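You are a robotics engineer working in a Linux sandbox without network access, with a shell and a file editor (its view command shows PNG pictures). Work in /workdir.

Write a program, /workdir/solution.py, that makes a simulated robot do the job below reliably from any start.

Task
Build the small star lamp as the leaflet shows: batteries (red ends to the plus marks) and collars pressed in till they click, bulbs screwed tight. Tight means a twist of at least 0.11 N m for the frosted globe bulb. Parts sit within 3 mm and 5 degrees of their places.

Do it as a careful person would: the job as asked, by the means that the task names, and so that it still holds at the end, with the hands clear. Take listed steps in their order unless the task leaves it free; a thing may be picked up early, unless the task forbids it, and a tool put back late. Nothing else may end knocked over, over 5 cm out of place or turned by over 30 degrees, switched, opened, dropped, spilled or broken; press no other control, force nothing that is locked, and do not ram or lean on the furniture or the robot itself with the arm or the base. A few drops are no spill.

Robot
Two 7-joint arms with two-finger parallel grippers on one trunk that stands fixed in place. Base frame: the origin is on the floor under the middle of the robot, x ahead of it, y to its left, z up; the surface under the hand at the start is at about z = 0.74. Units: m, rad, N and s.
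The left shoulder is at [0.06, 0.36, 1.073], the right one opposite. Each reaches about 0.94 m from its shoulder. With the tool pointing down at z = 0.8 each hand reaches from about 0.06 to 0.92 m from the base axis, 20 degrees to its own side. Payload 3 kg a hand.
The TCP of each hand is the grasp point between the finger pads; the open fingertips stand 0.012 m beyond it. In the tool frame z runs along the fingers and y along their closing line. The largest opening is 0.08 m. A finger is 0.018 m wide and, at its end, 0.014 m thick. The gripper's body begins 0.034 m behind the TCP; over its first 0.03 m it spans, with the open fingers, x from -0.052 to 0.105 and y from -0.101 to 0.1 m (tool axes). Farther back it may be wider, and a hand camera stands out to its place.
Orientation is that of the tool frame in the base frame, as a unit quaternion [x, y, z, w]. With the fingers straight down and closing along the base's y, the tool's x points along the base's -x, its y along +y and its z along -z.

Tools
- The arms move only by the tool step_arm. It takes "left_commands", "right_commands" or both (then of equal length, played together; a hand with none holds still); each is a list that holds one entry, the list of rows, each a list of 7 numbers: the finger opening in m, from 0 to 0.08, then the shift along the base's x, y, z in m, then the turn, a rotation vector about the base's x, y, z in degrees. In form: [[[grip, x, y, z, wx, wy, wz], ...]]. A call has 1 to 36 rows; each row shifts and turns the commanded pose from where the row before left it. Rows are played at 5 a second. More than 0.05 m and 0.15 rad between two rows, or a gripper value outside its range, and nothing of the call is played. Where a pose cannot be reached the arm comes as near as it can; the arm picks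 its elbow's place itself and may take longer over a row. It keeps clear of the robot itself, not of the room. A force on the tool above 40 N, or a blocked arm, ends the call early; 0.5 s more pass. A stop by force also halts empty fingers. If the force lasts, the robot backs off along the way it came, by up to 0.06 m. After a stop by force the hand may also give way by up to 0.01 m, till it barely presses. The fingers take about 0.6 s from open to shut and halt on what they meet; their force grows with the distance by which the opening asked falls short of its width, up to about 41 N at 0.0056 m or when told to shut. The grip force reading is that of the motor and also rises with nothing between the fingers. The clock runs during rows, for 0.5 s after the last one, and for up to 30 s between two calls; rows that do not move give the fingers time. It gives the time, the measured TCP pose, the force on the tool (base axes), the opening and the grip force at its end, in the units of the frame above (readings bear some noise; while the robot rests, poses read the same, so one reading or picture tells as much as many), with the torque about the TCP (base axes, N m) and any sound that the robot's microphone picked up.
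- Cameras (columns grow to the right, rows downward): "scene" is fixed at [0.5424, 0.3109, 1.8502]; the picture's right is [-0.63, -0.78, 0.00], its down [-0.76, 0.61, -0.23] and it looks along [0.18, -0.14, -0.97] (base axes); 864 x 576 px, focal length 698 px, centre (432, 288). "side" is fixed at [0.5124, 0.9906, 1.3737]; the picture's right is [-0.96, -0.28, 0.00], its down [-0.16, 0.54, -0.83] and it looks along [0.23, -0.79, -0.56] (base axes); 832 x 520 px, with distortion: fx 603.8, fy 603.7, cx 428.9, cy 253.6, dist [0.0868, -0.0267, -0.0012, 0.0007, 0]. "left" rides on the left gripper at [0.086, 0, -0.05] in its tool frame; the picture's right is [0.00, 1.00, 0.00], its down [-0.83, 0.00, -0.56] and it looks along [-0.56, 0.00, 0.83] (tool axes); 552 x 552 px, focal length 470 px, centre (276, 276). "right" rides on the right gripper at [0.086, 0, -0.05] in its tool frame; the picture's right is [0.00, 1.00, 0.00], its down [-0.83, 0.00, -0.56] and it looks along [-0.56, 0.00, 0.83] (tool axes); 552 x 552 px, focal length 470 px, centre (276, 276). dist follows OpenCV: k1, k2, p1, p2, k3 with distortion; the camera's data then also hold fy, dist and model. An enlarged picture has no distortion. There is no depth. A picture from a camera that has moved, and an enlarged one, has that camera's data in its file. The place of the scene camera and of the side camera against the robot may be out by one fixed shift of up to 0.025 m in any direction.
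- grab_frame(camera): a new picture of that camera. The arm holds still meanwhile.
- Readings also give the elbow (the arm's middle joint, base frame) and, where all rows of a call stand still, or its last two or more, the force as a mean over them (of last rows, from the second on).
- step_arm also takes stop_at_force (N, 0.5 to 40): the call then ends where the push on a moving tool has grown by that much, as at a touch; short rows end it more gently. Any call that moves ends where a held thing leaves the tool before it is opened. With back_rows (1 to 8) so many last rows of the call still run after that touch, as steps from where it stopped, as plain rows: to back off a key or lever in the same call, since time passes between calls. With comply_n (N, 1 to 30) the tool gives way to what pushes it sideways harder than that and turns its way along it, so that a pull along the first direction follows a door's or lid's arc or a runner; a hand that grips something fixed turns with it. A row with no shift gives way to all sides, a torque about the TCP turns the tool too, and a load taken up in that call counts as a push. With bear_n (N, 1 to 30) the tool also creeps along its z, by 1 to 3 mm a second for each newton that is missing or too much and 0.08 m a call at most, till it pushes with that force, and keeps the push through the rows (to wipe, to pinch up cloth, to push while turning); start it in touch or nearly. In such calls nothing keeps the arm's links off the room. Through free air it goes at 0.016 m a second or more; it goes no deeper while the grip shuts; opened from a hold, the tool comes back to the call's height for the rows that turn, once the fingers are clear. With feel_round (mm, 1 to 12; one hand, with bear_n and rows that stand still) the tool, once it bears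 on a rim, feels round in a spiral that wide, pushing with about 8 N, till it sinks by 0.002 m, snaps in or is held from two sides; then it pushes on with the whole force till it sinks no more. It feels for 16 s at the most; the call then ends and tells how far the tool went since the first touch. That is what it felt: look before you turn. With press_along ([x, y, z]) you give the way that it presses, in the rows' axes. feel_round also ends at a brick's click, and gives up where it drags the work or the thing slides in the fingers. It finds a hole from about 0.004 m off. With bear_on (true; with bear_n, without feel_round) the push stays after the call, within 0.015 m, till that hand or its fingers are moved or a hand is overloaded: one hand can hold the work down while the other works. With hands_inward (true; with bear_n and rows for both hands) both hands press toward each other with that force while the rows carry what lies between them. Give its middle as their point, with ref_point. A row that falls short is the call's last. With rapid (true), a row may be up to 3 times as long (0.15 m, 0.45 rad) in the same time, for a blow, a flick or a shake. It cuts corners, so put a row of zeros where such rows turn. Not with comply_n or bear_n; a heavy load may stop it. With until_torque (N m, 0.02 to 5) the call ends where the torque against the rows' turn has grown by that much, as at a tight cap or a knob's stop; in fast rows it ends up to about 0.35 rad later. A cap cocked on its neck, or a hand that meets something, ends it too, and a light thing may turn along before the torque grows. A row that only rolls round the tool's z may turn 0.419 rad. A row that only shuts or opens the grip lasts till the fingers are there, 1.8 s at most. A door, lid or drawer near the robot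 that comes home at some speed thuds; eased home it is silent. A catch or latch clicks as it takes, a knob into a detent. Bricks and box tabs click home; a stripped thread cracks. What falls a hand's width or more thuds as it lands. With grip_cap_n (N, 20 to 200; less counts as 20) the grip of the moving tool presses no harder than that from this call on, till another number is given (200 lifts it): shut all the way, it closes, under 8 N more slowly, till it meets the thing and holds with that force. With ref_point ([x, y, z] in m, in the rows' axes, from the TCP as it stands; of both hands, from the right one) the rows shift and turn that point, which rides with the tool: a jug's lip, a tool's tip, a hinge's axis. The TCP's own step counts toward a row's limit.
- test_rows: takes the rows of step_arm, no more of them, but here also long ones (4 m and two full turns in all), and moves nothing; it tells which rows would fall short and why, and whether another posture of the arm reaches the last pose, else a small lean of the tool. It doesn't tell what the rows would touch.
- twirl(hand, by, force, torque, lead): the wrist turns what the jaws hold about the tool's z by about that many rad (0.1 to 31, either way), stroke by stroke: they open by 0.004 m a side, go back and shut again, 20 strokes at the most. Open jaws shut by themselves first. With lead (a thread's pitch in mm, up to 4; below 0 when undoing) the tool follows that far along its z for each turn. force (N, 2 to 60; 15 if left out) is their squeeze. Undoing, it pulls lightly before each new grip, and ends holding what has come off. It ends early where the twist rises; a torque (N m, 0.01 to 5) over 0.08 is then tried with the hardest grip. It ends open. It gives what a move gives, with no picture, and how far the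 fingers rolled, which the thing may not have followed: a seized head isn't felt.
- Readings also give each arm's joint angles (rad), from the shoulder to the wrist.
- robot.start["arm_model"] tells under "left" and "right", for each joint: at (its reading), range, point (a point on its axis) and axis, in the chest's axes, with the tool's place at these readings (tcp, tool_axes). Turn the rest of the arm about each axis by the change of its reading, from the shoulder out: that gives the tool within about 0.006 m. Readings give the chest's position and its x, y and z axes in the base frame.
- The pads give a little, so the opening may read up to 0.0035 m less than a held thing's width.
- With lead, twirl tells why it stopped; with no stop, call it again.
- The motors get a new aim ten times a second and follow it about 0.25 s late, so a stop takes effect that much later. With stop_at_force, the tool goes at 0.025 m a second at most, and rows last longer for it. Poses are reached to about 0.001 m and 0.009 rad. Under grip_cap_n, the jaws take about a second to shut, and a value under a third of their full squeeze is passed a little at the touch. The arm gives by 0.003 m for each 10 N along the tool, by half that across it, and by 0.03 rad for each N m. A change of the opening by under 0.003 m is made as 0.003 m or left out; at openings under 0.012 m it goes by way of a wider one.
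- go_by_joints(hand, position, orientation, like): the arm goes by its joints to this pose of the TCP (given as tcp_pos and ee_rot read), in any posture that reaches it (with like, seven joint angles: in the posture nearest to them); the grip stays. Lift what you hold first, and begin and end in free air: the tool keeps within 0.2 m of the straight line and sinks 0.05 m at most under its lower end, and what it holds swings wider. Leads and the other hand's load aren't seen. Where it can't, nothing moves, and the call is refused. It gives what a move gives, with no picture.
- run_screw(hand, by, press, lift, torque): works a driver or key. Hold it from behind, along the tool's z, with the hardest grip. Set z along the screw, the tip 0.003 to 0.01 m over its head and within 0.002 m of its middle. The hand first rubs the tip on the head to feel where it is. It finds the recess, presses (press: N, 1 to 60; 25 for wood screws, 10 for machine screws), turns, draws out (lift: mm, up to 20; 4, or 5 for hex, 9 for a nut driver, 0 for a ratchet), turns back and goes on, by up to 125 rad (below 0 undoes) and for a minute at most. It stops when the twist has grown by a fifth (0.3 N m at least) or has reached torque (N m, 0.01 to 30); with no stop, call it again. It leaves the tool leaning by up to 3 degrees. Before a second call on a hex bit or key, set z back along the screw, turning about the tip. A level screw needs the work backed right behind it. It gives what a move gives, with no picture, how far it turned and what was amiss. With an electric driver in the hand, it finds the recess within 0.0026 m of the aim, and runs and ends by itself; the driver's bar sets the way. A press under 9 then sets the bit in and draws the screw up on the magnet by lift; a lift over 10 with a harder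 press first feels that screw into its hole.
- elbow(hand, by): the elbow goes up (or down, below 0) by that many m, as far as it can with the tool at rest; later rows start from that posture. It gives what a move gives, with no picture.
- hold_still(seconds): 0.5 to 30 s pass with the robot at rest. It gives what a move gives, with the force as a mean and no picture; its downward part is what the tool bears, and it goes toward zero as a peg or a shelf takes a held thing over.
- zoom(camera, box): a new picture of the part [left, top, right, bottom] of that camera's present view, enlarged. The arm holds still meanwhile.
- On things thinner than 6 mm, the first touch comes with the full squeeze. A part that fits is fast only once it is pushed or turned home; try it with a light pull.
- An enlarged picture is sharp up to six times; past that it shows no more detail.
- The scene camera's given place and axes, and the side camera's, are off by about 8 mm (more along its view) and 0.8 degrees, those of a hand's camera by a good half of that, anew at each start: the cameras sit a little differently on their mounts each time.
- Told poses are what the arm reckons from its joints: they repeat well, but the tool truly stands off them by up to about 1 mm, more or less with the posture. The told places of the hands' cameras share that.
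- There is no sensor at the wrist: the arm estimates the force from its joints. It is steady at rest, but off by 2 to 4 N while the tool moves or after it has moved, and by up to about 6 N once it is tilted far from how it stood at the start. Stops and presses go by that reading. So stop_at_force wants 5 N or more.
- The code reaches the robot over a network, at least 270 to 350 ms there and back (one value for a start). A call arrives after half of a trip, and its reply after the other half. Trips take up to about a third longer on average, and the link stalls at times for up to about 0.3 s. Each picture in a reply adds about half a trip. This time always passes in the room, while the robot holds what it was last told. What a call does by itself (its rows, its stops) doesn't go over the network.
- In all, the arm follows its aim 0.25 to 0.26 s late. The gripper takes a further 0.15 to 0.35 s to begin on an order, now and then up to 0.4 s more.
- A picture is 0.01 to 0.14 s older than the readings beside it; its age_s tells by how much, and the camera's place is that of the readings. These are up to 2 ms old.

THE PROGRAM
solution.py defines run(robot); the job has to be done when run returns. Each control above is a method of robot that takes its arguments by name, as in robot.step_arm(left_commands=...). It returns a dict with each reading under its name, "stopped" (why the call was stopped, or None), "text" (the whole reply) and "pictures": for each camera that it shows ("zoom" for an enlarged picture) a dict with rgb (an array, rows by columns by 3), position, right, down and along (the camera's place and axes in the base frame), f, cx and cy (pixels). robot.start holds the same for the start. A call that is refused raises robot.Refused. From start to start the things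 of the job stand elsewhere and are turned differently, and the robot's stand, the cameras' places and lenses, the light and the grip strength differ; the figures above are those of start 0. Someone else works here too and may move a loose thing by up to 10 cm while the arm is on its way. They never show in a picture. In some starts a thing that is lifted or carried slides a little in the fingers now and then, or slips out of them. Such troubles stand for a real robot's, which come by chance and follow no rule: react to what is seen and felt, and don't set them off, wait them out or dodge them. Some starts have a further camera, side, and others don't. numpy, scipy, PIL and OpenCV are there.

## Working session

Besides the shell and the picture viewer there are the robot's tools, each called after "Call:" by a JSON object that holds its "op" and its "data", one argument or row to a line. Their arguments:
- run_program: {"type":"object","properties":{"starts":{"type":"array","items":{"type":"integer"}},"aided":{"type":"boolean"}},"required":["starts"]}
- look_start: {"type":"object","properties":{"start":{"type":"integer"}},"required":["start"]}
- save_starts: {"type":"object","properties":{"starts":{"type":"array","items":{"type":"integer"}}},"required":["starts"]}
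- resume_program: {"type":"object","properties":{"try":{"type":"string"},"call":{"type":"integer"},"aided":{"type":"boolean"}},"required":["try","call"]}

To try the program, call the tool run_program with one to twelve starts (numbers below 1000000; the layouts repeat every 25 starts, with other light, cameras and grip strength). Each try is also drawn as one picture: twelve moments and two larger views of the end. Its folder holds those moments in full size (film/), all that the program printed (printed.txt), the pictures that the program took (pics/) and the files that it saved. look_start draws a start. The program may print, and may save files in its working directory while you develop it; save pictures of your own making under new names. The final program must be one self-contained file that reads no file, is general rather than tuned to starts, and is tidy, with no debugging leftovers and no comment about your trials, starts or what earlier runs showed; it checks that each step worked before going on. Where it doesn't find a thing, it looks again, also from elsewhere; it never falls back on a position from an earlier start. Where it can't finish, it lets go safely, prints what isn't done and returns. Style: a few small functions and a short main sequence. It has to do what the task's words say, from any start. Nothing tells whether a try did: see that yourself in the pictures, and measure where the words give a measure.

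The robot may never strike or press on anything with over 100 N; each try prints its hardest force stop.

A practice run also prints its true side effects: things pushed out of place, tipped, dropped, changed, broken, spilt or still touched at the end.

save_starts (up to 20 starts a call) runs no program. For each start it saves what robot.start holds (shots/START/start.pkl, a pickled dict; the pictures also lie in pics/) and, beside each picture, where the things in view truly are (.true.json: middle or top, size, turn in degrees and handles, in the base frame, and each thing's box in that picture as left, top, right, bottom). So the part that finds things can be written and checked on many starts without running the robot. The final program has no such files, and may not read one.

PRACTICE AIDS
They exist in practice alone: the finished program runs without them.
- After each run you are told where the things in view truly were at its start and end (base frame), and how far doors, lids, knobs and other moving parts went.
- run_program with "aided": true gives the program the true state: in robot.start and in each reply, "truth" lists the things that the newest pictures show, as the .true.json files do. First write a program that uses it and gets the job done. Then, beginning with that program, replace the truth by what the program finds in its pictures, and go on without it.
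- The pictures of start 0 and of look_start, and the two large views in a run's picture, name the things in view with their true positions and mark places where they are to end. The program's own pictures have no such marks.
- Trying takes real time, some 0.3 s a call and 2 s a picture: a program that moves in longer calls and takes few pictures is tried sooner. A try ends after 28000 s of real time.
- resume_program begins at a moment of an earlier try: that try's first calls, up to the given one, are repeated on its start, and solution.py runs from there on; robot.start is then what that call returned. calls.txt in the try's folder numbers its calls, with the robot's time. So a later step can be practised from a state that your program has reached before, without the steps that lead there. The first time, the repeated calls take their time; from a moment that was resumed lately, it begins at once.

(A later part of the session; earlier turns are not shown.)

```bash
cd /workdir; python3 - <<'E'
import json,glob,pickle,numpy as np
for s in range(25):
    th={}
    for f in glob.glob(f'shots/{s}/pics/*.true.json'):
        for t in json.load(open(f))['things']:
            th[(t['name'],tuple(t['centre']))]=t
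    d=pickle.load(open(f'shots/{s}/start.pkl','rb'))
    print('---',s,list(d['pictures']),d['left_tcp_pos'],d['right_tcp_pos'],d['chest position'], d['pictures']['left']['f'], d['pictures']['right']['f'],d['pictures']['left']['rgb'].shape)
    for n in ['black star pan','copper star face','blue battery','brass collar','frosted globe bulb']:
        print('  ',n,[(k[1],t['yaw']) for k,t in th.items() if k[0]==n])
    print('   other',{k[0] for k in th}-{'black star pan','copper star face','blue battery','brass collar','frosted globe bulb'})
E
```

```text
--- 0 ['scene', 'right', 'left', 'side'] [0.5508, 0.2431, 1.0565] [0.5778, -0.247, 1.0678] [0.0001, 0.0, 1.073] 470.1 470.1 (552, 552, 3)
   black star pan [((0.774, 0.147, 0.762), -96.0)]
   copper star face [((0.763, 0.485, 0.753), -68.0)]
   blue battery [((0.598, -0.039, 0.753), -92.0), ((0.639, -0.041, 0.753), -91.0)]
   brass collar [((0.708, -0.045, 0.747), -114.0), ((0.727, -0.098, 0.747), -84.0), ((0.711, -0.206, 0.747), -89.0), ((0.628, -0.132, 0.747), -114.0), ((0.76, -0.269, 0.747), -68.0)]
   frosted globe bulb [((0.876, -0.069, 0.773), -89.0), ((0.877, -0.137, 0.773), -89.0), ((0.878, -0.205, 0.773), -89.0), ((0.812, -0.104, 0.773), -89.0), ((0.813, -0.172, 0.773), -89.0)]
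   other {'gingerbread fence', 'flat-topped fir biscuit'}
--- 1 ['scene', 'right', 'left', 'side'] [0.6126, 0.2433, 1.059] [0.5067, -0.1862, 1.0733] [0.0001, -0.0001, 1.073] 470.1 470.1 (552, 552, 3)
   black star pan [((0.786, 0.146, 0.762), -77.0)]
   copper star face [((0.807, 0.482, 0.753), -108.0)]
   blue battery [((0.63, -0.057, 0.753), -109.0), ((0.669, -0.07, 0.753), -109.0)]
   brass collar [((0.736, -0.078, 0.747), -90.0), ((0.719, -0.125, 0.747), -94.0), ((0.707, -0.223, 0.747), -82.0), ((0.662, -0.14, 0.747), -87.0), ((0.606, -0.193, 0.747), -109.0)]
   frosted globe bulb [((0.869, -0.071, 0.773), -90.0), ((0.869, -0.139, 0.773), -90.0), ((0.869, -0.207, 0.773), -90.0), ((0.805, -0.105, 0.773), -90.0), ((0.805, -0.173, 0.773), -90.0)]
   other {'gingerbread fence', 'battery rest'}
--- 2 ['scene', 'right', 'left', 'side'] [0.5659, 0.2522, 1.0351] [0.6145, -0.2377, 1.0009] [0.0, 0.0001, 1.073] 470.1 470.1 (552, 552, 3)
   black star pan [((0.711, 0.135, 0.762), -81.0)]
   copper star face [((0.784, 0.467, 0.753), -94.0)]
   blue battery [((0.613, -0.071, 0.753), -94.0), ((0.654, -0.074, 0.753), -94.0)]
   brass collar [((0.716, -0.046, 0.747), -86.0), ((0.746, -0.114, 0.747), -128.0), ((0.704, -0.233, 0.747), -102.0), ((0.597, -0.157, 0.747), -108.0), ((0.726, -0.172, 0.747), -110.0)]
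   frosted globe bulb [((0.892, -0.109, 0.773), -85.0), ((0.897, -0.177, 0.773), -85.0), ((0.903, -0.245, 0.773), -85.0), ((0.831, -0.148, 0.773), -85.0), ((0.836, -0.216, 0.773), -85.0)]
   other {'gingerbread fence', 'battery rest'}
--- 3 ['scene', 'right', 'left', 'side'] [0.6161, 0.1645, 1.0607] [0.5947, -0.3521, 0.999] [-0.0, 0.0, 1.0731] 470.1 470.1 (552, 552, 3)
   black star pan [((0.751, 0.132, 0.762), -91.0)]
   copper star face [((0.697, 0.434, 0.753), -90.0)]
   blue battery [((0.634, -0.071, 0.753), -82.0), ((0.675, -0.065, 0.753), -82.0)]
   brass collar [((0.727, -0.038, 0.747), -80.0), ((0.717, -0.136, 0.747), -89.0), ((0.721, -0.207, 0.747), -97.0), ((0.645, -0.137, 0.747), -78.0), ((0.631, -0.198, 0.747), -93.0)]
   frosted globe bulb [((0.862, -0.074, 0.773), -91.0), ((0.861, -0.142, 0.773), -91.0), ((0.86, -0.21, 0.773), -91.0), ((0.798, -0.107, 0.773), -91.0), ((0.797, -0.175, 0.773), -91.0)]
   other {'gingerbread fence', 'flat-topped fir biscuit'}
--- 4 ['scene', 'right', 'left', 'side'] [0.4838, 0.212, 1.064] [0.5032, -0.2533, 1.0434] [-0.0001, 0.0, 1.073] 470.1 470.1 (552, 552, 3)
   black star pan [((0.792, 0.129, 0.762), -92.0)]
   copper star face [((0.711, 0.479, 0.753), -85.0)]
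   blue battery [((0.617, -0.067, 0.753), -87.0), ((0.659, -0.065, 0.753), -87.0)]
   brass collar [((0.726, -0.063, 0.747), -92.0), ((0.724, -0.129, 0.747), -58.0), ((0.737, -0.214, 0.747), -105.0), ((0.647, -0.148, 0.747), -86.0), ((0.668, -0.198, 0.747), -82.0)]
   frosted globe bulb [((0.881, -0.093, 0.773), -89.0), ((0.882, -0.161, 0.773), -89.0), ((0.883, -0.229, 0.773), -89.0), ((0.817, -0.128, 0.773), -89.0), ((0.818, -0.196, 0.773), -89.0)]
   other {'gingerbread fence', 'battery rest'}
--- 5 ['scene', 'right', 'left', 'side'] [0.5923, 0.2967, 1.073] [0.5717, -0.2947, 1.0243] [0.0001, 0.0001, 1.0732] 470.1 470.1 (552, 552, 3)
   black star pan [((0.747, 0.162, 0.762), -90.0)]
   copper star face [((0.757, 0.477, 0.753), -88.0)]
   blue battery [((0.617, -0.033, 0.753), -94.0), ((0.658, -0.035, 0.753), -93.0)]
   brass collar [((0.743, -0.028, 0.747), -75.0), ((0.708, -0.129, 0.747), -86.0), ((0.745, -0.18, 0.747), -87.0), ((0.638, -0.122, 0.747), -55.0), ((0.733, -0.25, 0.747), -59.0)]
   frosted globe bulb [((0.875, -0.068, 0.773), -72.0), ((0.895, -0.133, 0.773), -72.0), ((0.916, -0.198, 0.773), -72.0), ((0.824, -0.12, 0.773), -72.0), ((0.845, -0.185, 0.773), -72.0)]
   other {'gingerbread fence', 'flat-topped fir biscuit'}
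--- 6 ['scene', 'right', 'left', 'side'] [0.5705, 0.2307, 0.9973] [0.5076, -0.2396, 1.0257] [-0.0, 0.0, 1.0731] 470.1 470.1 (552, 552, 3)
   black star pan [((0.787, 0.156, 0.762), -94.0)]
   copper star face [((0.764, 0.488, 0.753), -92.0)]
   blue battery [((0.593, -0.066, 0.753), -72.0), ((0.632, -0.053, 0.753), -72.0)]
   brass collar [((0.689, -0.078, 0.747), -59.0), ((0.733, -0.143, 0.747), -96.0), ((0.713, -0.236, 0.747), -69.0), ((0.633, -0.155, 0.747), -93.0), ((0.637, -0.21, 0.747), -67.0)]
   frosted globe bulb [((0.87, -0.034, 0.773), -83.0), ((0.878, -0.101, 0.773), -83.0), ((0.887, -0.169, 0.773), -83.0), ((0.811, -0.076, 0.773), -83.0), ((0.819, -0.143, 0.773), -83.0)]
   other {'gingerbread fence', 'battery rest'}
--- 7 ['scene', 'right', 'left', 'side'] [0.5268, 0.1656, 1.0109] [0.5611, -0.2331, 1.0698] [0.0001, 0.0, 1.073] 470.1 470.1 (552, 552, 3)
   black star pan [((0.734, 0.158, 0.762), -86.0)]
   copper star face [((0.782, 0.459, 0.753), -96.0)]
   blue battery [((0.59, -0.063, 0.753), -76.0), ((0.63, -0.052, 0.753), -75.0)]
   brass collar [((0.688, -0.039, 0.747), -85.0), ((0.718, -0.135, 0.747), -97.0), ((0.706, -0.247, 0.747), -85.0), ((0.626, -0.135, 0.747), -68.0), ((0.634, -0.245, 0.747), -65.0)]
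   frosted globe bulb [((0.865, -0.089, 0.773), -88.0), ((0.868, -0.157, 0.773), -88.0), ((0.871, -0.225, 0.773), -88.0), ((0.803, -0.126, 0.773), -88.0), ((0.805, -0.194, 0.773), -88.0)]
   other {'gingerbread fence', 'battery rest'}
--- 8 ['scene', 'right', 'left', 'side'] [0.6152, 0.2057, 1.0804] [0.5661, -0.2418, 1.091] [-0.0, -0.0001, 1.0732] 470.1 470.1 (552, 552, 3)
   black star pan [((0.72, 0.132, 0.762), -89.0)]
   copper star face [((0.764, 0.486, 0.753), -120.0)]
   blue battery [((0.623, -0.058, 0.753), -92.0), ((0.664, -0.059, 0.753), -91.0)]
   brass collar [((0.724, -0.08, 0.747), -80.0), ((0.744, -0.141, 0.747), -87.0), ((0.758, -0.225, 0.747), -88.0), ((0.64, -0.15, 0.747), -118.0), ((0.696, -0.248, 0.747), -102.0)]
   frosted globe bulb [((0.884, -0.097, 0.773), -81.0), ((0.894, -0.164, 0.773), -81.0), ((0.904, -0.232, 0.773), -81.0), ((0.825, -0.14, 0.773), -81.0), ((0.835, -0.207, 0.773), -81.0)]
   other {'gingerbread fence', 'flat-topped fir biscuit'}
--- 9 ['scene', 'right', 'left', 'side'] [0.6124, 0.2823, 1.049] [0.507, -0.2499, 1.0139] [0.0002, 0.0001, 1.0728] 470.1 470.1 (552, 552, 3)
   black star pan [((0.78, 0.143, 0.762), -85.0)]
   copper star face [((0.719, 0.462, 0.753), -86.0)]
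   blue battery [((0.617, -0.054, 0.753), -93.0), ((0.658, -0.056, 0.753), -93.0)]
   brass collar [((0.724, -0.059, 0.747), -72.0), ((0.712, -0.125, 0.747), -102.0), ((0.707, -0.218, 0.747), -87.0), ((0.635, -0.125, 0.747), -93.0), ((0.638, -0.197, 0.747), -71.0)]
   frosted globe bulb [((0.867, -0.067, 0.773), -84.0), ((0.874, -0.134, 0.773), -84.0), ((0.882, -0.202, 0.773), -84.0), ((0.807, -0.107, 0.773), -84.0), ((0.814, -0.175, 0.773), -84.0)]
   other {'gingerbread fence', 'battery rest'}
--- 10 ['scene', 'right', 'left', 'side'] [0.5681, 0.212, 1.0645] [0.589, -0.3306, 1.0134] [-0.0001, -0.0, 1.073] 470.1 470.1 (552, 552, 3)
   black star pan [((0.724, 0.132, 0.762), -93.0)]
   copper star face [((0.774, 0.464, 0.753), -102.0)]
   blue battery [((0.605, -0.051, 0.753), -98.0), ((0.646, -0.056, 0.753), -97.0)]
   brass collar [((0.706, -0.045, 0.747), -89.0), ((0.721, -0.1, 0.747), -86.0), ((0.725, -0.153, 0.747), -111.0), ((0.611, -0.142, 0.747), -52.0), ((0.707, -0.237, 0.747), -69.0)]
   frosted globe bulb [((0.863, -0.058, 0.773), -83.0), ((0.872, -0.125, 0.773), -83.0), ((0.88, -0.193, 0.773), -83.0), ((0.804, -0.099, 0.773), -83.0), ((0.812, -0.167, 0.773), -83.0)]
   other {'gingerbread fence', 'flat-topped fir biscuit'}
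--- 11 ['scene', 'right', 'left', 'side'] [0.5803, 0.1833, 1.0146] [0.6399, -0.2687, 1.0049] [0.0002, 0.0001, 1.0729] 470.1 470.1 (552, 552, 3)
   black star pan [((0.799, 0.136, 0.762), -83.0)]
   copper star face [((0.747, 0.466, 0.753), -112.0)]
   blue battery [((0.607, -0.053, 0.753), -117.0), ((0.644, -0.072, 0.753), -117.0)]
   brass collar [((0.621, 0.059, 0.747), -111.0), ((0.74, -0.126, 0.747), -98.0), ((0.747, -0.233, 0.747), -111.0), ((0.67, -0.145, 0.747), -75.0), ((0.744, -0.072, 0.747), -122.0)]
   frosted globe bulb [((0.89, -0.111, 0.773), -86.0), ((0.895, -0.179, 0.773), -86.0), ((0.9, -0.247, 0.773), -86.0), ((0.828, -0.15, 0.773), -86.0), ((0.833, -0.217, 0.773), -86.0)]
   other {'gingerbread fence', 'flat-topped fir biscuit'}
--- 12 ['scene', 'right', 'left', 'side'] [0.6242, 0.281, 1.0101] [0.5068, -0.2679, 1.0291] [-0.0002, -0.0001, 1.073] 470.1 470.1 (552, 552, 3)
   black star pan [((0.742, 0.131, 0.762), -85.0)]
   copper star face [((0.763, 0.455, 0.753), -70.0)]
   blue battery [((0.603, -0.057, 0.753), -97.0), ((0.644, -0.062, 0.753), -97.0)]
   brass collar [((0.742, -0.052, 0.747), -69.0), ((0.722, -0.131, 0.747), -92.0), ((0.732, -0.217, 0.747), -70.0), ((0.592, -0.132, 0.747), -62.0), ((0.612, -0.242, 0.747), -105.0)]
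   frosted globe bulb [((0.894, -0.116, 0.773), -100.0), ((0.882, -0.183, 0.773), -100.0), ((0.871, -0.25, 0.773), -100.0), ((0.825, -0.139, 0.773), -100.0), ((0.813, -0.206, 0.773), -100.0)]
   other {'gingerbread fence', 'battery rest'}
--- 13 ['scene', 'right', 'left', 'side'] [0.5401, 0.2474, 1.0766] [0.5727, -0.2567, 1.0769] [0.0, 0.0001, 1.0729] 470.1 470.1 (552, 552, 3)
   black star pan [((0.716, 0.124, 0.762), -90.0)]
   copper star face [((0.757, 0.464, 0.753), -97.0)]
   blue battery [((0.6, -0.067, 0.753), -72.0), ((0.639, -0.054, 0.753), -72.0)]
   brass collar [((0.722, -0.075, 0.747), -104.0), ((0.747, -0.134, 0.747), -89.0), ((0.734, -0.248, 0.747), -81.0), ((0.657, -0.142, 0.747), -66.0), ((0.646, -0.238, 0.747), -120.0)]
   frosted globe bulb [((0.882, -0.079, 0.773), -87.0), ((0.885, -0.147, 0.773), -87.0), ((0.889, -0.215, 0.773), -87.0), ((0.82, -0.117, 0.773), -87.0), ((0.823, -0.184, 0.773), -87.0)]
   other {'gingerbread fence', 'flat-topped fir biscuit'}
--- 14 ['scene', 'right', 'left', 'side'] [0.6027, 0.275, 1.0792] [0.5944, -0.2569, 0.9931] [0.0, -0.0, 1.073] 470.1 470.1 (552, 552, 3)
   black star pan [((0.797, 0.148, 0.762), -94.0)]
   copper star face [((0.777, 0.462, 0.753), -83.0)]
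   blue battery [((0.63, -0.048, 0.753), -89.0), ((0.671, -0.047, 0.753), -89.0)]
   brass collar [((0.728, -0.06, 0.747), -102.0), ((0.729, -0.131, 0.747), -85.0), ((0.731, -0.199, 0.747), -110.0), ((0.592, -0.132, 0.747), -67.0), ((0.673, -0.199, 0.747), -60.0)]
   frosted globe bulb [((0.866, -0.062, 0.773), -92.0), ((0.863, -0.13, 0.773), -92.0), ((0.861, -0.198, 0.773), -92.0), ((0.801, -0.093, 0.773), -92.0), ((0.798, -0.161, 0.773), -92.0)]
   other {'gingerbread fence', 'flat-topped fir biscuit'}
--- 15 ['scene', 'right', 'left', 'side'] [0.6123, 0.1717, 0.9832] [0.5392, -0.2166, 1.0076] [-0.0002, 0.0001, 1.073] 470.1 470.1 (552, 552, 3)
   black star pan [((0.769, 0.124, 0.762), -86.0)]
   copper star face [((0.812, 0.417, 0.753), -97.0)]
   blue battery [((0.587, -0.062, 0.753), -87.0), ((0.628, -0.06, 0.753), -87.0)]
   brass collar [((0.732, -0.071, 0.747), -71.0), ((0.707, -0.138, 0.747), -82.0), ((0.72, -0.192, 0.747), -61.0), ((0.587, -0.149, 0.747), -84.0), ((0.65, -0.256, 0.747), -106.0)]
   frosted globe bulb [((0.869, -0.07, 0.773), -73.0), ((0.888, -0.136, 0.773), -73.0), ((0.908, -0.201, 0.773), -73.0), ((0.817, -0.121, 0.773), -73.0), ((0.837, -0.186, 0.773), -73.0)]
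   other {'gingerbread fence', 'battery rest'}
--- 16 ['scene', 'right', 'left', 'side'] [0.6659, 0.1835, 1.0446] [0.5793, -0.263, 1.079] [-0.0001, 0.0, 1.0732] 470.1 470.1 (552, 552, 3)
   black star pan [((0.734, 0.127, 0.762), -92.0)]
   copper star face [((0.765, 0.481, 0.753), -102.0)]
   blue battery [((0.638, -0.078, 0.753), -79.0), ((0.679, -0.07, 0.753), -79.0)]
   brass collar [((0.746, -0.058, 0.747), -100.0), ((0.745, -0.132, 0.747), -90.0), ((0.707, -0.207, 0.747), -64.0), ((0.617, -0.154, 0.747), -90.0), ((0.618, -0.21, 0.747), -107.0)]
   frosted globe bulb [((0.883, -0.092, 0.773), -92.0), ((0.881, -0.16, 0.773), -92.0), ((0.88, -0.228, 0.773), -92.0), ((0.818, -0.124, 0.773), -92.0), ((0.816, -0.192, 0.773), -92.0)]
   other {'gingerbread fence', 'flat-topped fir biscuit'}
--- 17 ['scene', 'right', 'left', 'side'] [0.5519, 0.1883, 1.0219] [0.5626, -0.327, 1.0457] [0.0, 0.0, 1.0729] 470.1 470.1 (552, 552, 3)
   black star pan [((0.769, 0.147, 0.762), -98.0)]
   copper star face [((0.805, 0.459, 0.753), -92.0)]
   blue battery [((0.637, -0.052, 0.753), -84.0), ((0.678, -0.047, 0.753), -83.0)]
   brass collar [((0.746, -0.06, 0.747), -91.0), ((0.737, -0.114, 0.747), -121.0), ((0.604, -0.147, 0.747), -64.0), ((0.661, -0.153, 0.747), -64.0), ((0.715, -0.221, 0.747), -115.0)]
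   frosted globe bulb [((0.887, -0.101, 0.773), -96.0), ((0.879, -0.169, 0.773), -96.0), ((0.872, -0.236, 0.773), -96.0), ((0.819, -0.128, 0.773), -96.0), ((0.812, -0.196, 0.773), -96.0)]
   other {'gingerbread fence', 'flat-topped fir biscuit'}
--- 18 ['scene', 'right', 'left', 'side'] [0.4911, 0.1809, 1.0481] [0.5889, -0.2792, 1.0033] [0.0, 0.0001, 1.0732] 470.1 470.1 (552, 552, 3)
   black star pan [((0.741, 0.13, 0.762), -86.0)]
   copper star face [((0.783, 0.476, 0.753), -86.0)]
   blue battery [((0.642, -0.053, 0.753), -88.0), ((0.683, -0.052, 0.753), -88.0)]
   brass collar [((0.737, -0.053, 0.747), -93.0), ((0.734, -0.147, 0.747), -119.0), ((0.715, -0.207, 0.747), -96.0), ((0.648, -0.149, 0.747), -80.0), ((0.705, -0.262, 0.747), -69.0)]
   frosted globe bulb [((0.889, -0.099, 0.773), -79.0), ((0.903, -0.166, 0.773), -79.0), ((0.916, -0.233, 0.773), -79.0), ((0.833, -0.145, 0.773), -79.0), ((0.847, -0.212, 0.773), -79.0)]
   other {'gingerbread fence', 'flat-topped fir biscuit'}
--- 19 ['scene', 'right', 'left', 'side'] [0.604, 0.156, 1.0843] [0.5307, -0.2888, 1.026] [-0.0002, -0.0001, 1.0729] 470.1 470.1 (552, 552, 3)
   black star pan [((0.709, 0.134, 0.762), -83.0)]
   copper star face [((0.74, 0.464, 0.753), -82.0)]
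   blue battery [((0.601, -0.058, 0.753), -91.0), ((0.642, -0.059, 0.753), -91.0)]
   brass collar [((0.746, -0.057, 0.747), -112.0), ((0.71, -0.129, 0.747), -76.0), ((0.718, -0.208, 0.747), -94.0), ((0.691, -0.058, 0.747), -86.0), ((0.602, -0.2, 0.747), -82.0)]
   frosted globe bulb [((0.881, -0.108, 0.773), -77.0), ((0.897, -0.174, 0.773), -77.0), ((0.913, -0.24, 0.773), -77.0), ((0.827, -0.155, 0.773), -77.0), ((0.842, -0.222, 0.773), -77.0)]
   other {'gingerbread fence', 'flat-topped fir biscuit'}
--- 20 ['scene', 'right', 'left', 'side'] [0.5422, 0.1398, 1.0566] [0.4587, -0.2557, 1.0297] [-0.0001, -0.0002, 1.0729] 470.1 470.1 (552, 552, 3)
   black star pan [((0.749, 0.142, 0.762), -83.0)]
   copper star face [((0.768, 0.45, 0.753), -103.0)]
   blue battery [((0.589, -0.049, 0.753), -107.0), ((0.629, -0.061, 0.753), -107.0)]
   brass collar [((0.709, -0.043, 0.747), -57.0), ((0.709, -0.13, 0.747), -91.0), ((0.725, -0.21, 0.747), -115.0), ((0.598, -0.132, 0.747), -74.0), ((0.603, -0.197, 0.747), -67.0)]
   frosted globe bulb [((0.892, -0.105, 0.773), -97.0), ((0.884, -0.172, 0.773), -97.0), ((0.876, -0.24, 0.773), -97.0), ((0.824, -0.131, 0.773), -97.0), ((0.816, -0.198, 0.773), -97.0)]
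   other {'gingerbread fence', 'battery rest'}
--- 21 ['scene', 'right', 'left', 'side'] [0.624, 0.2187, 1.087] [0.5978, -0.3146, 1.0656] [0.0001, -0.0, 1.073] 470.1 470.1 (552, 552, 3)
   black star pan [((0.812, 0.126, 0.762), -93.0)]
   copper star face [((0.734, 0.423, 0.753), -80.0)]
   blue battery [((0.6, -0.031, 0.753), -61.0), ((0.637, -0.011, 0.753), -61.0)]
   brass collar [((0.712, -0.073, 0.747), -108.0), ((0.721, -0.141, 0.747), -65.0), ((0.709, -0.232, 0.747), -95.0), ((0.639, -0.112, 0.747), -90.0), ((0.606, -0.172, 0.747), -109.0)]
   frosted globe bulb [((0.876, -0.097, 0.773), -95.0), ((0.87, -0.165, 0.773), -95.0), ((0.865, -0.233, 0.773), -95.0), ((0.809, -0.126, 0.773), -95.0), ((0.804, -0.194, 0.773), -95.0)]
   other {'gingerbread fence', 'flat-topped fir biscuit'}
--- 22 ['scene', 'right', 'left', 'side'] [0.4946, 0.1918, 1.0122] [0.4796, -0.2261, 1.0313] [-0.0001, -0.0001, 1.0731] 470.1 470.1 (552, 552, 3)
   black star pan [((0.781, 0.153, 0.762), -94.0)]
   copper star face [((0.83, 0.462, 0.753), -93.0)]
   blue battery [((0.609, -0.07, 0.753), -71.0), ((0.648, -0.057, 0.753), -70.0)]
   brass collar [((0.731, -0.047, 0.747), -105.0), ((0.735, -0.12, 0.747), -81.0), ((0.724, -0.242, 0.747), -111.0), ((0.588, -0.152, 0.747), -77.0), ((0.677, -0.141, 0.747), -122.0)]
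   frosted globe bulb [((0.864, -0.076, 0.773), -69.0), ((0.889, -0.14, 0.773), -69.0), ((0.913, -0.203, 0.773), -69.0), ((0.817, -0.131, 0.773), -69.0), ((0.841, -0.194, 0.773), -69.0)]
   other {'gingerbread fence', 'battery rest'}
--- 23 ['scene', 'right', 'left', 'side'] [0.556, 0.2136, 1.0883] [0.5963, -0.1985, 0.9993] [-0.0, 0.0, 1.073] 470.1 470.1 (552, 552, 3)
   black star pan [((0.795, 0.155, 0.762), -94.0)]
   copper star face [((0.806, 0.452, 0.753), -84.0)]
   blue battery [((0.595, -0.042, 0.753), -102.0), ((0.635, -0.051, 0.753), -102.0)]
   brass collar [((0.701, -0.057, 0.747), -118.0), ((0.74, -0.118, 0.747), -89.0), ((0.609, -0.124, 0.747), -76.0), ((0.741, -0.2, 0.747), -86.0), ((0.639, -0.222, 0.747), -81.0)]
   frosted globe bulb [((0.867, -0.061, 0.773), -85.0), ((0.873, -0.129, 0.773), -85.0), ((0.879, -0.197, 0.773), -85.0), ((0.806, -0.101, 0.773), -85.0), ((0.812, -0.168, 0.773), -85.0)]
   other {'gingerbread fence', 'battery rest'}
--- 24 ['scene', 'right', 'left', 'side'] [0.5618, 0.2527, 1.0467] [0.4734, -0.206, 1.0652] [-0.0001, -0.0, 1.0731] 470.1 470.1 (552, 552, 3)
   black star pan [((0.721, 0.148, 0.762), -97.0)]
   copper star face [((0.733, 0.472, 0.753), -90.0)]
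   blue battery [((0.587, -0.05, 0.753), -84.0), ((0.628, -0.046, 0.753), -84.0)]
   brass collar [((0.723, -0.061, 0.747), -78.0), ((0.746, -0.127, 0.747), -85.0), ((0.729, -0.187, 0.747), -94.0), ((0.623, -0.133, 0.747), -69.0), ((0.635, -0.248, 0.747), -88.0)]
   frosted globe bulb [((0.888, -0.107, 0.773), -90.0), ((0.888, -0.175, 0.773), -90.0), ((0.888, -0.243, 0.773), -90.0), ((0.824, -0.141, 0.773), -90.0), ((0.824, -0.209, 0.773), -90.0)]
   other {'gingerbread fence', 'battery rest'}
```

```bash
cd /workdir; cat > solution.py <<'E'
import numpy as np
from PIL import Image
def save(r,key,name):
    p=r['pictures'][key]
    Image.fromarray(p['rgb']).save(name+'.png')
    print(name,{k:(v if k!='rgb' else v.shape) for k,v in p.items()})
def run(robot):
    print([a for a in dir(robot) if not a.startswith('_')])
    r=robot.zoom(camera='scene',box=[135,0,470,200]); print(r['text']); print(list(r)); save(r,'zoom','z_leaf')
    r=robot.zoom(camera='side',box=[125,50,365,295]); save(r,'zoom','z_leaf_side')
    r=robot.zoom(camera='left',box=[30,180,320,470]); save(r,'zoom','z_pan')
    r=robot.zoom(camera='left',box=[120,270,240,390]); save(r,'zoom','z_clips')
    r=robot.zoom(camera='right',box=[280,280,500,440]); save(r,'zoom','z_bulbs')
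    r=robot.zoom(camera='right',box=[390,90,552,280]); save(r,'zoom','z_bat')
    r=robot.zoom(camera='side',box=[345,130,555,320]); save(r,'zoom','z_side')
    r=robot.zoom(camera='side',box=[250,335,455,495]); save(r,'zoom','z_face')
    p=np.array(robot.start['left_tcp_pos'])
    for t in ([0.8,0.15,0.8],[0.83,0.15,0.8],[0.85,0.15,0.8],[0.85,0.15,0.85],[0.88,0.13,0.82],[0.7,-0.1,0.76],[0.7,-0.2,0.76]):
        d=np.array(t)-p
        r=robot.test_rows(left_commands=[[[0.08,*d,0,0,0]]])
        print(t,r['text'])
    print({k:v for k,v in r.items()})
    r=robot.step_arm(left_commands=[[[0.08,0.02,0,0,0,0,0]]*3])
    print({k:v for k,v in r.items() if k!='pictures'}, list(r['pictures']))
E
```

```text
(no output)
```

Call:
{"op": "run_program", "data": {
  "starts": [0],
  "aided": true
}}

```text
start 0: the program ran to its end; ended at 9 s after 16 calls; force stops 0; side effects: none; picture: runs/003_start0/film.png
truly, at the start (base frame, m): black star pan middle [0.774, 0.147, 0.762], turned -96.0 degrees; copper star face middle [0.763, 0.485, 0.753], turned -68.0 degrees; blue battery middle [0.598, -0.039, 0.753], turned -92.0 degrees; blue battery middle [0.639, -0.041, 0.753], turned -91.0 degrees; brass collar middle [0.708, -0.045, 0.747], turned -114.0 degrees; brass collar middle [0.727, -0.098, 0.747], turned -84.0 degrees; brass collar middle [0.711, -0.206, 0.747], turned -89.0 degrees; brass collar middle [0.628, -0.132, 0.747], turned -114.0 degrees; brass collar middle [0.76, -0.269, 0.747], turned -68.0 degrees; frosted globe bulb middle [0.876, -0.069, 0.773], turned -89.0 degrees; frosted globe bulb middle [0.877, -0.137, 0.773], turned -89.0 degrees; frosted globe bulb middle [0.878, -0.205, 0.773], turned -89.0 degrees;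 frosted globe bulb middle [0.812, -0.104, 0.773], turned -89.0 degrees; frosted globe bulb middle [0.813, -0.172, 0.773], turned -89.0 degrees; gingerbread fence middle [0.699, -0.397, 0.77], turned -90.0 degrees; flat-topped fir biscuit middle [0.749, -0.402, 0.785], turned -90.0 degrees
truly, at the end (base frame, m): black star pan middle [0.774, 0.147, 0.762], turned -96.0 degrees; copper star face middle [0.763, 0.485, 0.753], turned -68.0 degrees; blue battery middle [0.598, -0.039, 0.753], turned -92.0 degrees; blue battery middle [0.639, -0.041, 0.753], turned -91.0 degrees; brass collar middle [0.708, -0.045, 0.747], turned -114.0 degrees; brass collar middle [0.727, -0.098, 0.747], turned -84.0 degrees; brass collar middle [0.711, -0.206, 0.747], turned -89.0 degrees; brass collar middle [0.628, -0.132, 0.747], turned -114.0 degrees; brass collar middle [0.76, -0.269, 0.747], turned -68.0 degrees; frosted globe bulb middle [0.876, -0.069, 0.773], turned -89.0 degrees; frosted globe bulb middle [0.877, -0.137, 0.773], turned -89.0 degrees; frosted globe bulb middle [0.878, -0.205, 0.773], turned -89.0 degrees; frosted globe bulb middle [0.812, -0.104, 0.773], turned -89.0 degrees; frosted globe bulb middle [0.813, -0.172, 0.773], turned -89.0 degrees; gingerbread fence middle [0.699, -0.397, 0.77], turned -90.0 degrees; flat-topped fir biscuit middle [0.749, -0.402, 0.785], turned -90.0 degrees
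 -1.745], 'chest position': [0.0, 0.0, 1.073], 'chest axes': [[1.0, 0.0, 0.0001], [0.0, 1.0, 0.0], [-0.0001, 0.0, 1.0]], 'truth': [{'name': 'black star pan', 'centre': [0.774, 0.147, 0.762], 'size': [0.263, 0.25, 0.045], 'yaw': -96.0, 'tilt': 0, 'foot_top_z': [0.74, 0.785]}, {'name': 'copper star face', 'centre': [0.763, 0.485, 0.753], 'size': [0.246, 0.234, 0.025], 'yaw': -68.0, 'tilt': 0, 'foot_top_z': [0.74, 0.765]}, {'name': 'blue battery', 'centre': [0.598, -0.039, 0.753], 'size': [0.05, 0.014, 0.015], 'yaw': -92.0, 'tilt': 4, 'foot_top_z': [0.745, 0.761]}, {'name': 'blue battery', 'centre': [0.639, -0.041, 0.753], 'size': [0.05, 0.014, 0.015], 'yaw': -91.0, 'tilt': 5, 'foot_top_z': [0.745, 0.761]}, {'name': 'brass collar', 'centre': [0.708, -0.045, 0.747], 'size': [0.031, 0.031, 0.014], 'yaw': -114.0, 'tilt': 0, 'foot_top_z': [0.74, 0.754]}, {'name': 'brass collar', 'centre': [0.727, -0.098, 0.747], 'size': [0.031, 0.031, 0.014], 'yaw': -84.0, 'tilt': 0, 'foot_top_z': [0.74, 0.754]}, {'name': 'brass collar', 'centre': [0.711, -0.206, 0.747], 'size': [0.031, 0.031, 0.014], 'yaw': -89.0, 'tilt': 0, 'foot_top_z': [0.74, 0.754]}, {'name': 'brass collar', 'centre': [0.628, -0.132, 0.747], 'size': [0.031, 0.031, 0.014], 'yaw': -114.0, 'tilt': 0, 'foot_top_z': [0.74, 0.754]}, {'name': 'brass collar', 'centre': [0.76, -0.269, 0.747], 'size': [0.031, 0.031, 0.014], 'yaw': -68.0, 'tilt': 0, 'foot_top_z': [0.74, 0.754]}, {'name': 'frosted globe bulb', 'centre': [0.876, -0.069, 0.773], 'size': [0.035, 0.035, 0.056], 'yaw': -89.0, 'tilt': 0, 'foot_top_z': [0.745, 0.8]}, {'name': 'frosted globe bulb', 'centre': [0.877, -0.137, 0.773], 'size': [0.035, 0.035, 0.056], 'yaw': -89.0, 'tilt': 0, 'foot_top_z': [0.745, 0.8]}, {'name': 'frosted globe bulb', 'centre': [0.878, -0.205, 0.773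], 'size': [0.035, 0.035, 0.056], 'yaw': -89.0, 'tilt': 0, 'foot_top_z': [0.745, 0.8]}, {'name': 'frosted globe bulb', 'centre': [0.812, -0.104, 0.773], 'size': [0.035, 0.035, 0.056], 'yaw': -89.0, 'tilt': 0, 'foot_top_z': [0.745, 0.8]}, {'name': 'frosted globe bulb', 'centre': [0.813, -0.172, 0.773], 'size': [0.035, 0.035, 0.056], 'yaw': -89.0, 'tilt': 0, 'foot_top_z': [0.745, 0.8]}, {'name': 'gingerbread fence', 'centre': [0.699, -0.397, 0.77], 'size': [0.075, 0.007, 0.045], 'yaw': -90.0, 'tilt': 0, 'foot_top_z': [0.748, 0.793]}, {'name': 'flat-topped fir biscuit', 'centre': [0.749, -0.402, 0.785], 'size': [0.06, 0.007, 0.075], 'yaw': -90.0, 'tilt': 0, 'foot_top_z': [0.748, 0.823]}]} []
```

```bash
cd /workdir; ls -R runs/003_start0; cut -c1-900 runs/003_start0/printed.txt; cat runs/003_start0/calls.txt | cut -c1-200
```

```text
runs/003_start0:
calls.txt
film
film.png
pics
printed.txt
solution.py
z_bat.png
z_bulbs.png
z_clips.png
z_face.png
z_leaf.png
z_leaf_side.png
z_pan.png
z_side.png

runs/003_start0/film:
00_0s.png
01_0s.png
02_0s.png
03_6s.png
04_6s.png
05_6s.png
06_6s.png
07_6s.png
08_6s.png
09_9s.png
10_9s.png
11_9s.png

runs/003_start0/pics:
000_left.json
000_left.png
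000_right.json
000_right.png
000_scene.json
000_scene.png
000_side.json
000_side.png
001_zoom.json
001_zoom.png
002_zoom.json
002_zoom.png
003_zoom.json
003_zoom.png
004_zoom.json
004_zoom.png
005_zoom.json
005_zoom.png
006_zoom.json
006_zoom.png
007_zoom.json
007_zoom.png
008_zoom.json
008_zoom.png
['Refused', 'start']
2.58 times; it has an f, cx and cy of its own
['stopped', 'text', '2.58 times; it has an f, cx and cy of its own', 'truth', 'pictures']
z_leaf {'position': array([0.5424, 0.3109, 1.8502]), 'right': array([-0.6272, -0.7789,  0.    ]), 'down': array([-0.7582,  0.6105, -0.229 ]), 'along': array([ 0.1784, -0.1436, -0.9734]), 'f': 1799.3, 'cx': 766.0, 'cy': 742.8, 'age_s': 0.09, 'rgb': (576, 864, 3)}
z_leaf_side {'position': array([0.5124, 0.9906, 1.3737]), 'right': array([-0.9591, -0.283 ,  0.    ]), 'down': array([-0.1593,  0.5398, -0.8266]), 'along': array([ 0.2339, -0.7928, -0.5628]), 'f': 1289.5, 'cx': 802.0, 'cy': 430.0, 'age_s': 0.066, 'rgb': (518, 832, 3)}
z_pan {'position': array([0.4648, 0.2432, 1.1076]), 'right': array([ 1.0e-04,  1.0e+00, -1.3e-03]), 'down': array([8.263e-01, 7.000e-04, 5.632e-01]), 'along': array([ 0.5632, -0.0011, -0.8263]), 'f': 894.8, 'cx': 468.2, 'cy': 182.7, 'age_s': 0.1, 'rgb': (552, 552, 3)}
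z_clips {'position': array([0.4648, 0.2432, 1.1076]), 'right': array([-0.    ,  1.    , -0.0013]), 'down': array([8.263e-01, 7.000e-04, 5.632e-01]), 'along': array([ 0.5632, -0.0011, -0.8263]), 'f': 2162.4, 'cx': 717.6, 'cy': 27.6, 'age_s': 0.086, 'rgb': (552, 552, 3)}
z_bulbs {'position': array([ 0.4921, -0.2456,  1.1176]), 'right': array([-4.0e-04,  1.0e+00, -1.7e-03]), 'down': array([0.8268, 0.0013, 0.5626]), 'along': array([ 0.5626, -0.0011, -0.8268]), 'f': 1179.5, 'cx': -10.0, 'cy': 65.2, 'age_s': 0.084, 'rgb': (552, 552, 3)}
z_bat {'position': array([ 0.4921, -0.2456,  1.1176]), 'right': array([-4.0e-04,  1.0e+00, -1.7e-03]), 'down': array([0.8268, 0.0013, 0.5626]), 'along': array([ 0.5626, -0.0011, -0.8268]), 'f': 1365.7, 'cx': -249.9, 'cy': 540.4, 'age_s': 0.071, 'rgb': (552, 552, 3)}
z_side {'position': array([0.5124, 0.9906, 1.3737]), 'right': array([-0.9591, -0.283 ,  0.    ]), 'down': array([-0.1593,  0.5398, -0.8266]), 'along': array([ 0.2339, -0.7928, -0.5628]), 'f': 1652.2, 'cx': 358.8, 'cy': 336.7, 'age_s': 0.092, 'rgb': (518, 832, 3)}
z_face {'position': array([0.5124, 0.9906, 1.3737]), 'right': array([-0.9591, -0.283 ,  0.    ]), 'down': array([-0.1593,  0.5398, -0.8266]), 'along': array([ 0.2339, -0.7928, -0.5628]), 'f': 1983.4, 'cx': 664.6, 'cy': -265.6, 'age_s': 0.075, 'rgb': (518, 832, 3)}
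[0.8, 0.15, 0.8] every row is in reach
[0.83, 0.15, 0.8] every row is in reach
[0.85, 0.15, 0.8] left hand would fall short: row 1 (row 1: the arm is stretched; short by 0.016 m and 0.0 rad; no clear posture reaches the last pose from here; it does with the tool turned by [0.0, -0.524, 0.0] rad about the base axes)
[0.85, 0.15, 0.85] left hand would fall short: row 1 (row 1: the arm is stretched; short by 0.012 m and 0.0 rad; no clear posture reaches the last pose from here; it does with the tool turned by [0.0, -0.524, 0.0] rad about the base axes)
[0.88, 0.13, 0.82] left hand would fall short: row 1 (row 1: the arm is stretched; short by 0.054 m and 0.0 rad; no clear posture reaches the last pose from here)
[0.7, -0.1, 0.76] every row is in reach
[0.7, -0.2, 0.76] left hand would fall short: row 1 (row 1: the arm is stretched; short by 0.064 m and 0.0 rad; no clear posture reaches the last pose from here)
{'stopped': None, 'text': 'left hand would fall short: row 1 (row 1: the arm is stretched; short by 0.064 m and 0.0 rad; no clear posture reaches the last pose from here)', 'left hand would fall short': 'row 1 (row 1: the arm is stretched; short by 0.064 m and 0.0 rad; no clear posture reaches the last pose from here)', 'truth': [{'name': 'black star pan', 'centre': [0.774, 0.147, 0.762], 'size': [0.263, 0.25, 0.045], 'yaw': -96.0, 'tilt': 0, 'foot_top_z': [0.74, 0.785]}, {'name': 'copper star face', 'centre': [0.763, 0.485, 0.753], 'size': [0.246, 0.234, 0.025], 'yaw': -68.0, 'tilt': 0, 'foot_top_z': [0.74, 0.765]}, {'name': 'blue battery', 'centre': [0.598, -0.039, 0.753], 'size': [0.05, 0.014, 0.015], 'yaw': -92.0, 'tilt': 4, 'foot_top_z': [0.745, 0.761]}, {'name': 'blue battery', 'centre': [0.639, -0.041, 0.753], 'size': [0.05, 0.014, 0.015], 'yaw': -91.0, 'tilt':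 5, 'foot_top_z': [0
{'stopped': None, 'text': "time_s: 9.1\nleft_tcp_pos: [0.6107, 0.2431, 1.056]\nleft_ee_rot: [0.0, 1.0, 0.0, -0.002]\nleft_ft_force: [-0.9, -1.0, 0.5]\nleft_torque: [0.07, -0.19, 0.12]\nleft_opening: 0.0801\nleft_grip_force: 0.0\nleft_joint angles: [0.11, 0.061, 0.101, 2.032, -0.007, 1.051, 0.213]\nleft_elbow: [0.1601, 0.3412, 1.383]\nright_tcp_pos: [0.5777, -0.247, 1.0678]\nright_ee_rot: [0.0, 1.0, 0.0, 0.0]\nright_ft_force: [1.4, 0.5, -0.9]\nright_torque: [-0.16, 0.12, -0.02]\nright_opening: 0.0801\nright_grip_force: 0.1\nright_joint angles: [0.131, -0.049, 0.082, 2.135, 0.003, 1.054, 0.211]\nright_elbow: [0.1251, -0.3452, 1.3931]\nleft joints allow a turn about the tool's z of: [3.84, -1.745]\nchest position: [0.0, 0.0, 1.073]\nchest axes: [[1.0, 0.0, 0.0001], [0.0, 1.0, 0.0], [-0.0001, 0.0, 1.0]]", 'time_s': 9.1, 'left_tcp_pos': [0.6107, 0.2431, 1.056], 'left_ee_rot': [0.0, 1.0, 0.0, 
1 0.2 s zoom
2 1.0 s zoom
3 1.7 s zoom
4 2.3 s zoom
5 2.9 s zoom
6 3.5 s zoom
7 4.2 s zoom
8 4.9 s zoom
9 5.7 s test_rows
10 6.0 s test_rows
11 6.3 s test_rows
12 6.7 s test_rows
13 7.0 s test_rows
14 7.4 s test_rows
15 7.7 s test_rows
16 9.1 s step_arm
```

```bash
cd /workdir/runs/003_start0; python3 - <<'E'
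from PIL import Image
W=Image.new('RGB',(1728,1120))
W.paste(Image.open('z_leaf.png'),(0,0));W.paste(Image.open('z_leaf_side.png'),(864,0))
W.paste(Image.open('z_side.png'),(0,580));W.paste(Image.open('z_face.png'),(864,580))
W.save('/workdir/view/a.png')
W=Image.new('RGB',(1104,1104))
for i,n in enumerate(['z_pan','z_clips','z_bulbs','z_bat']): W.paste(Image.open(n+'.png'),((i%2)*552,(i//2)*552))
W.save('/workdir/view/b.png')
E
```

```text
(no output)
```

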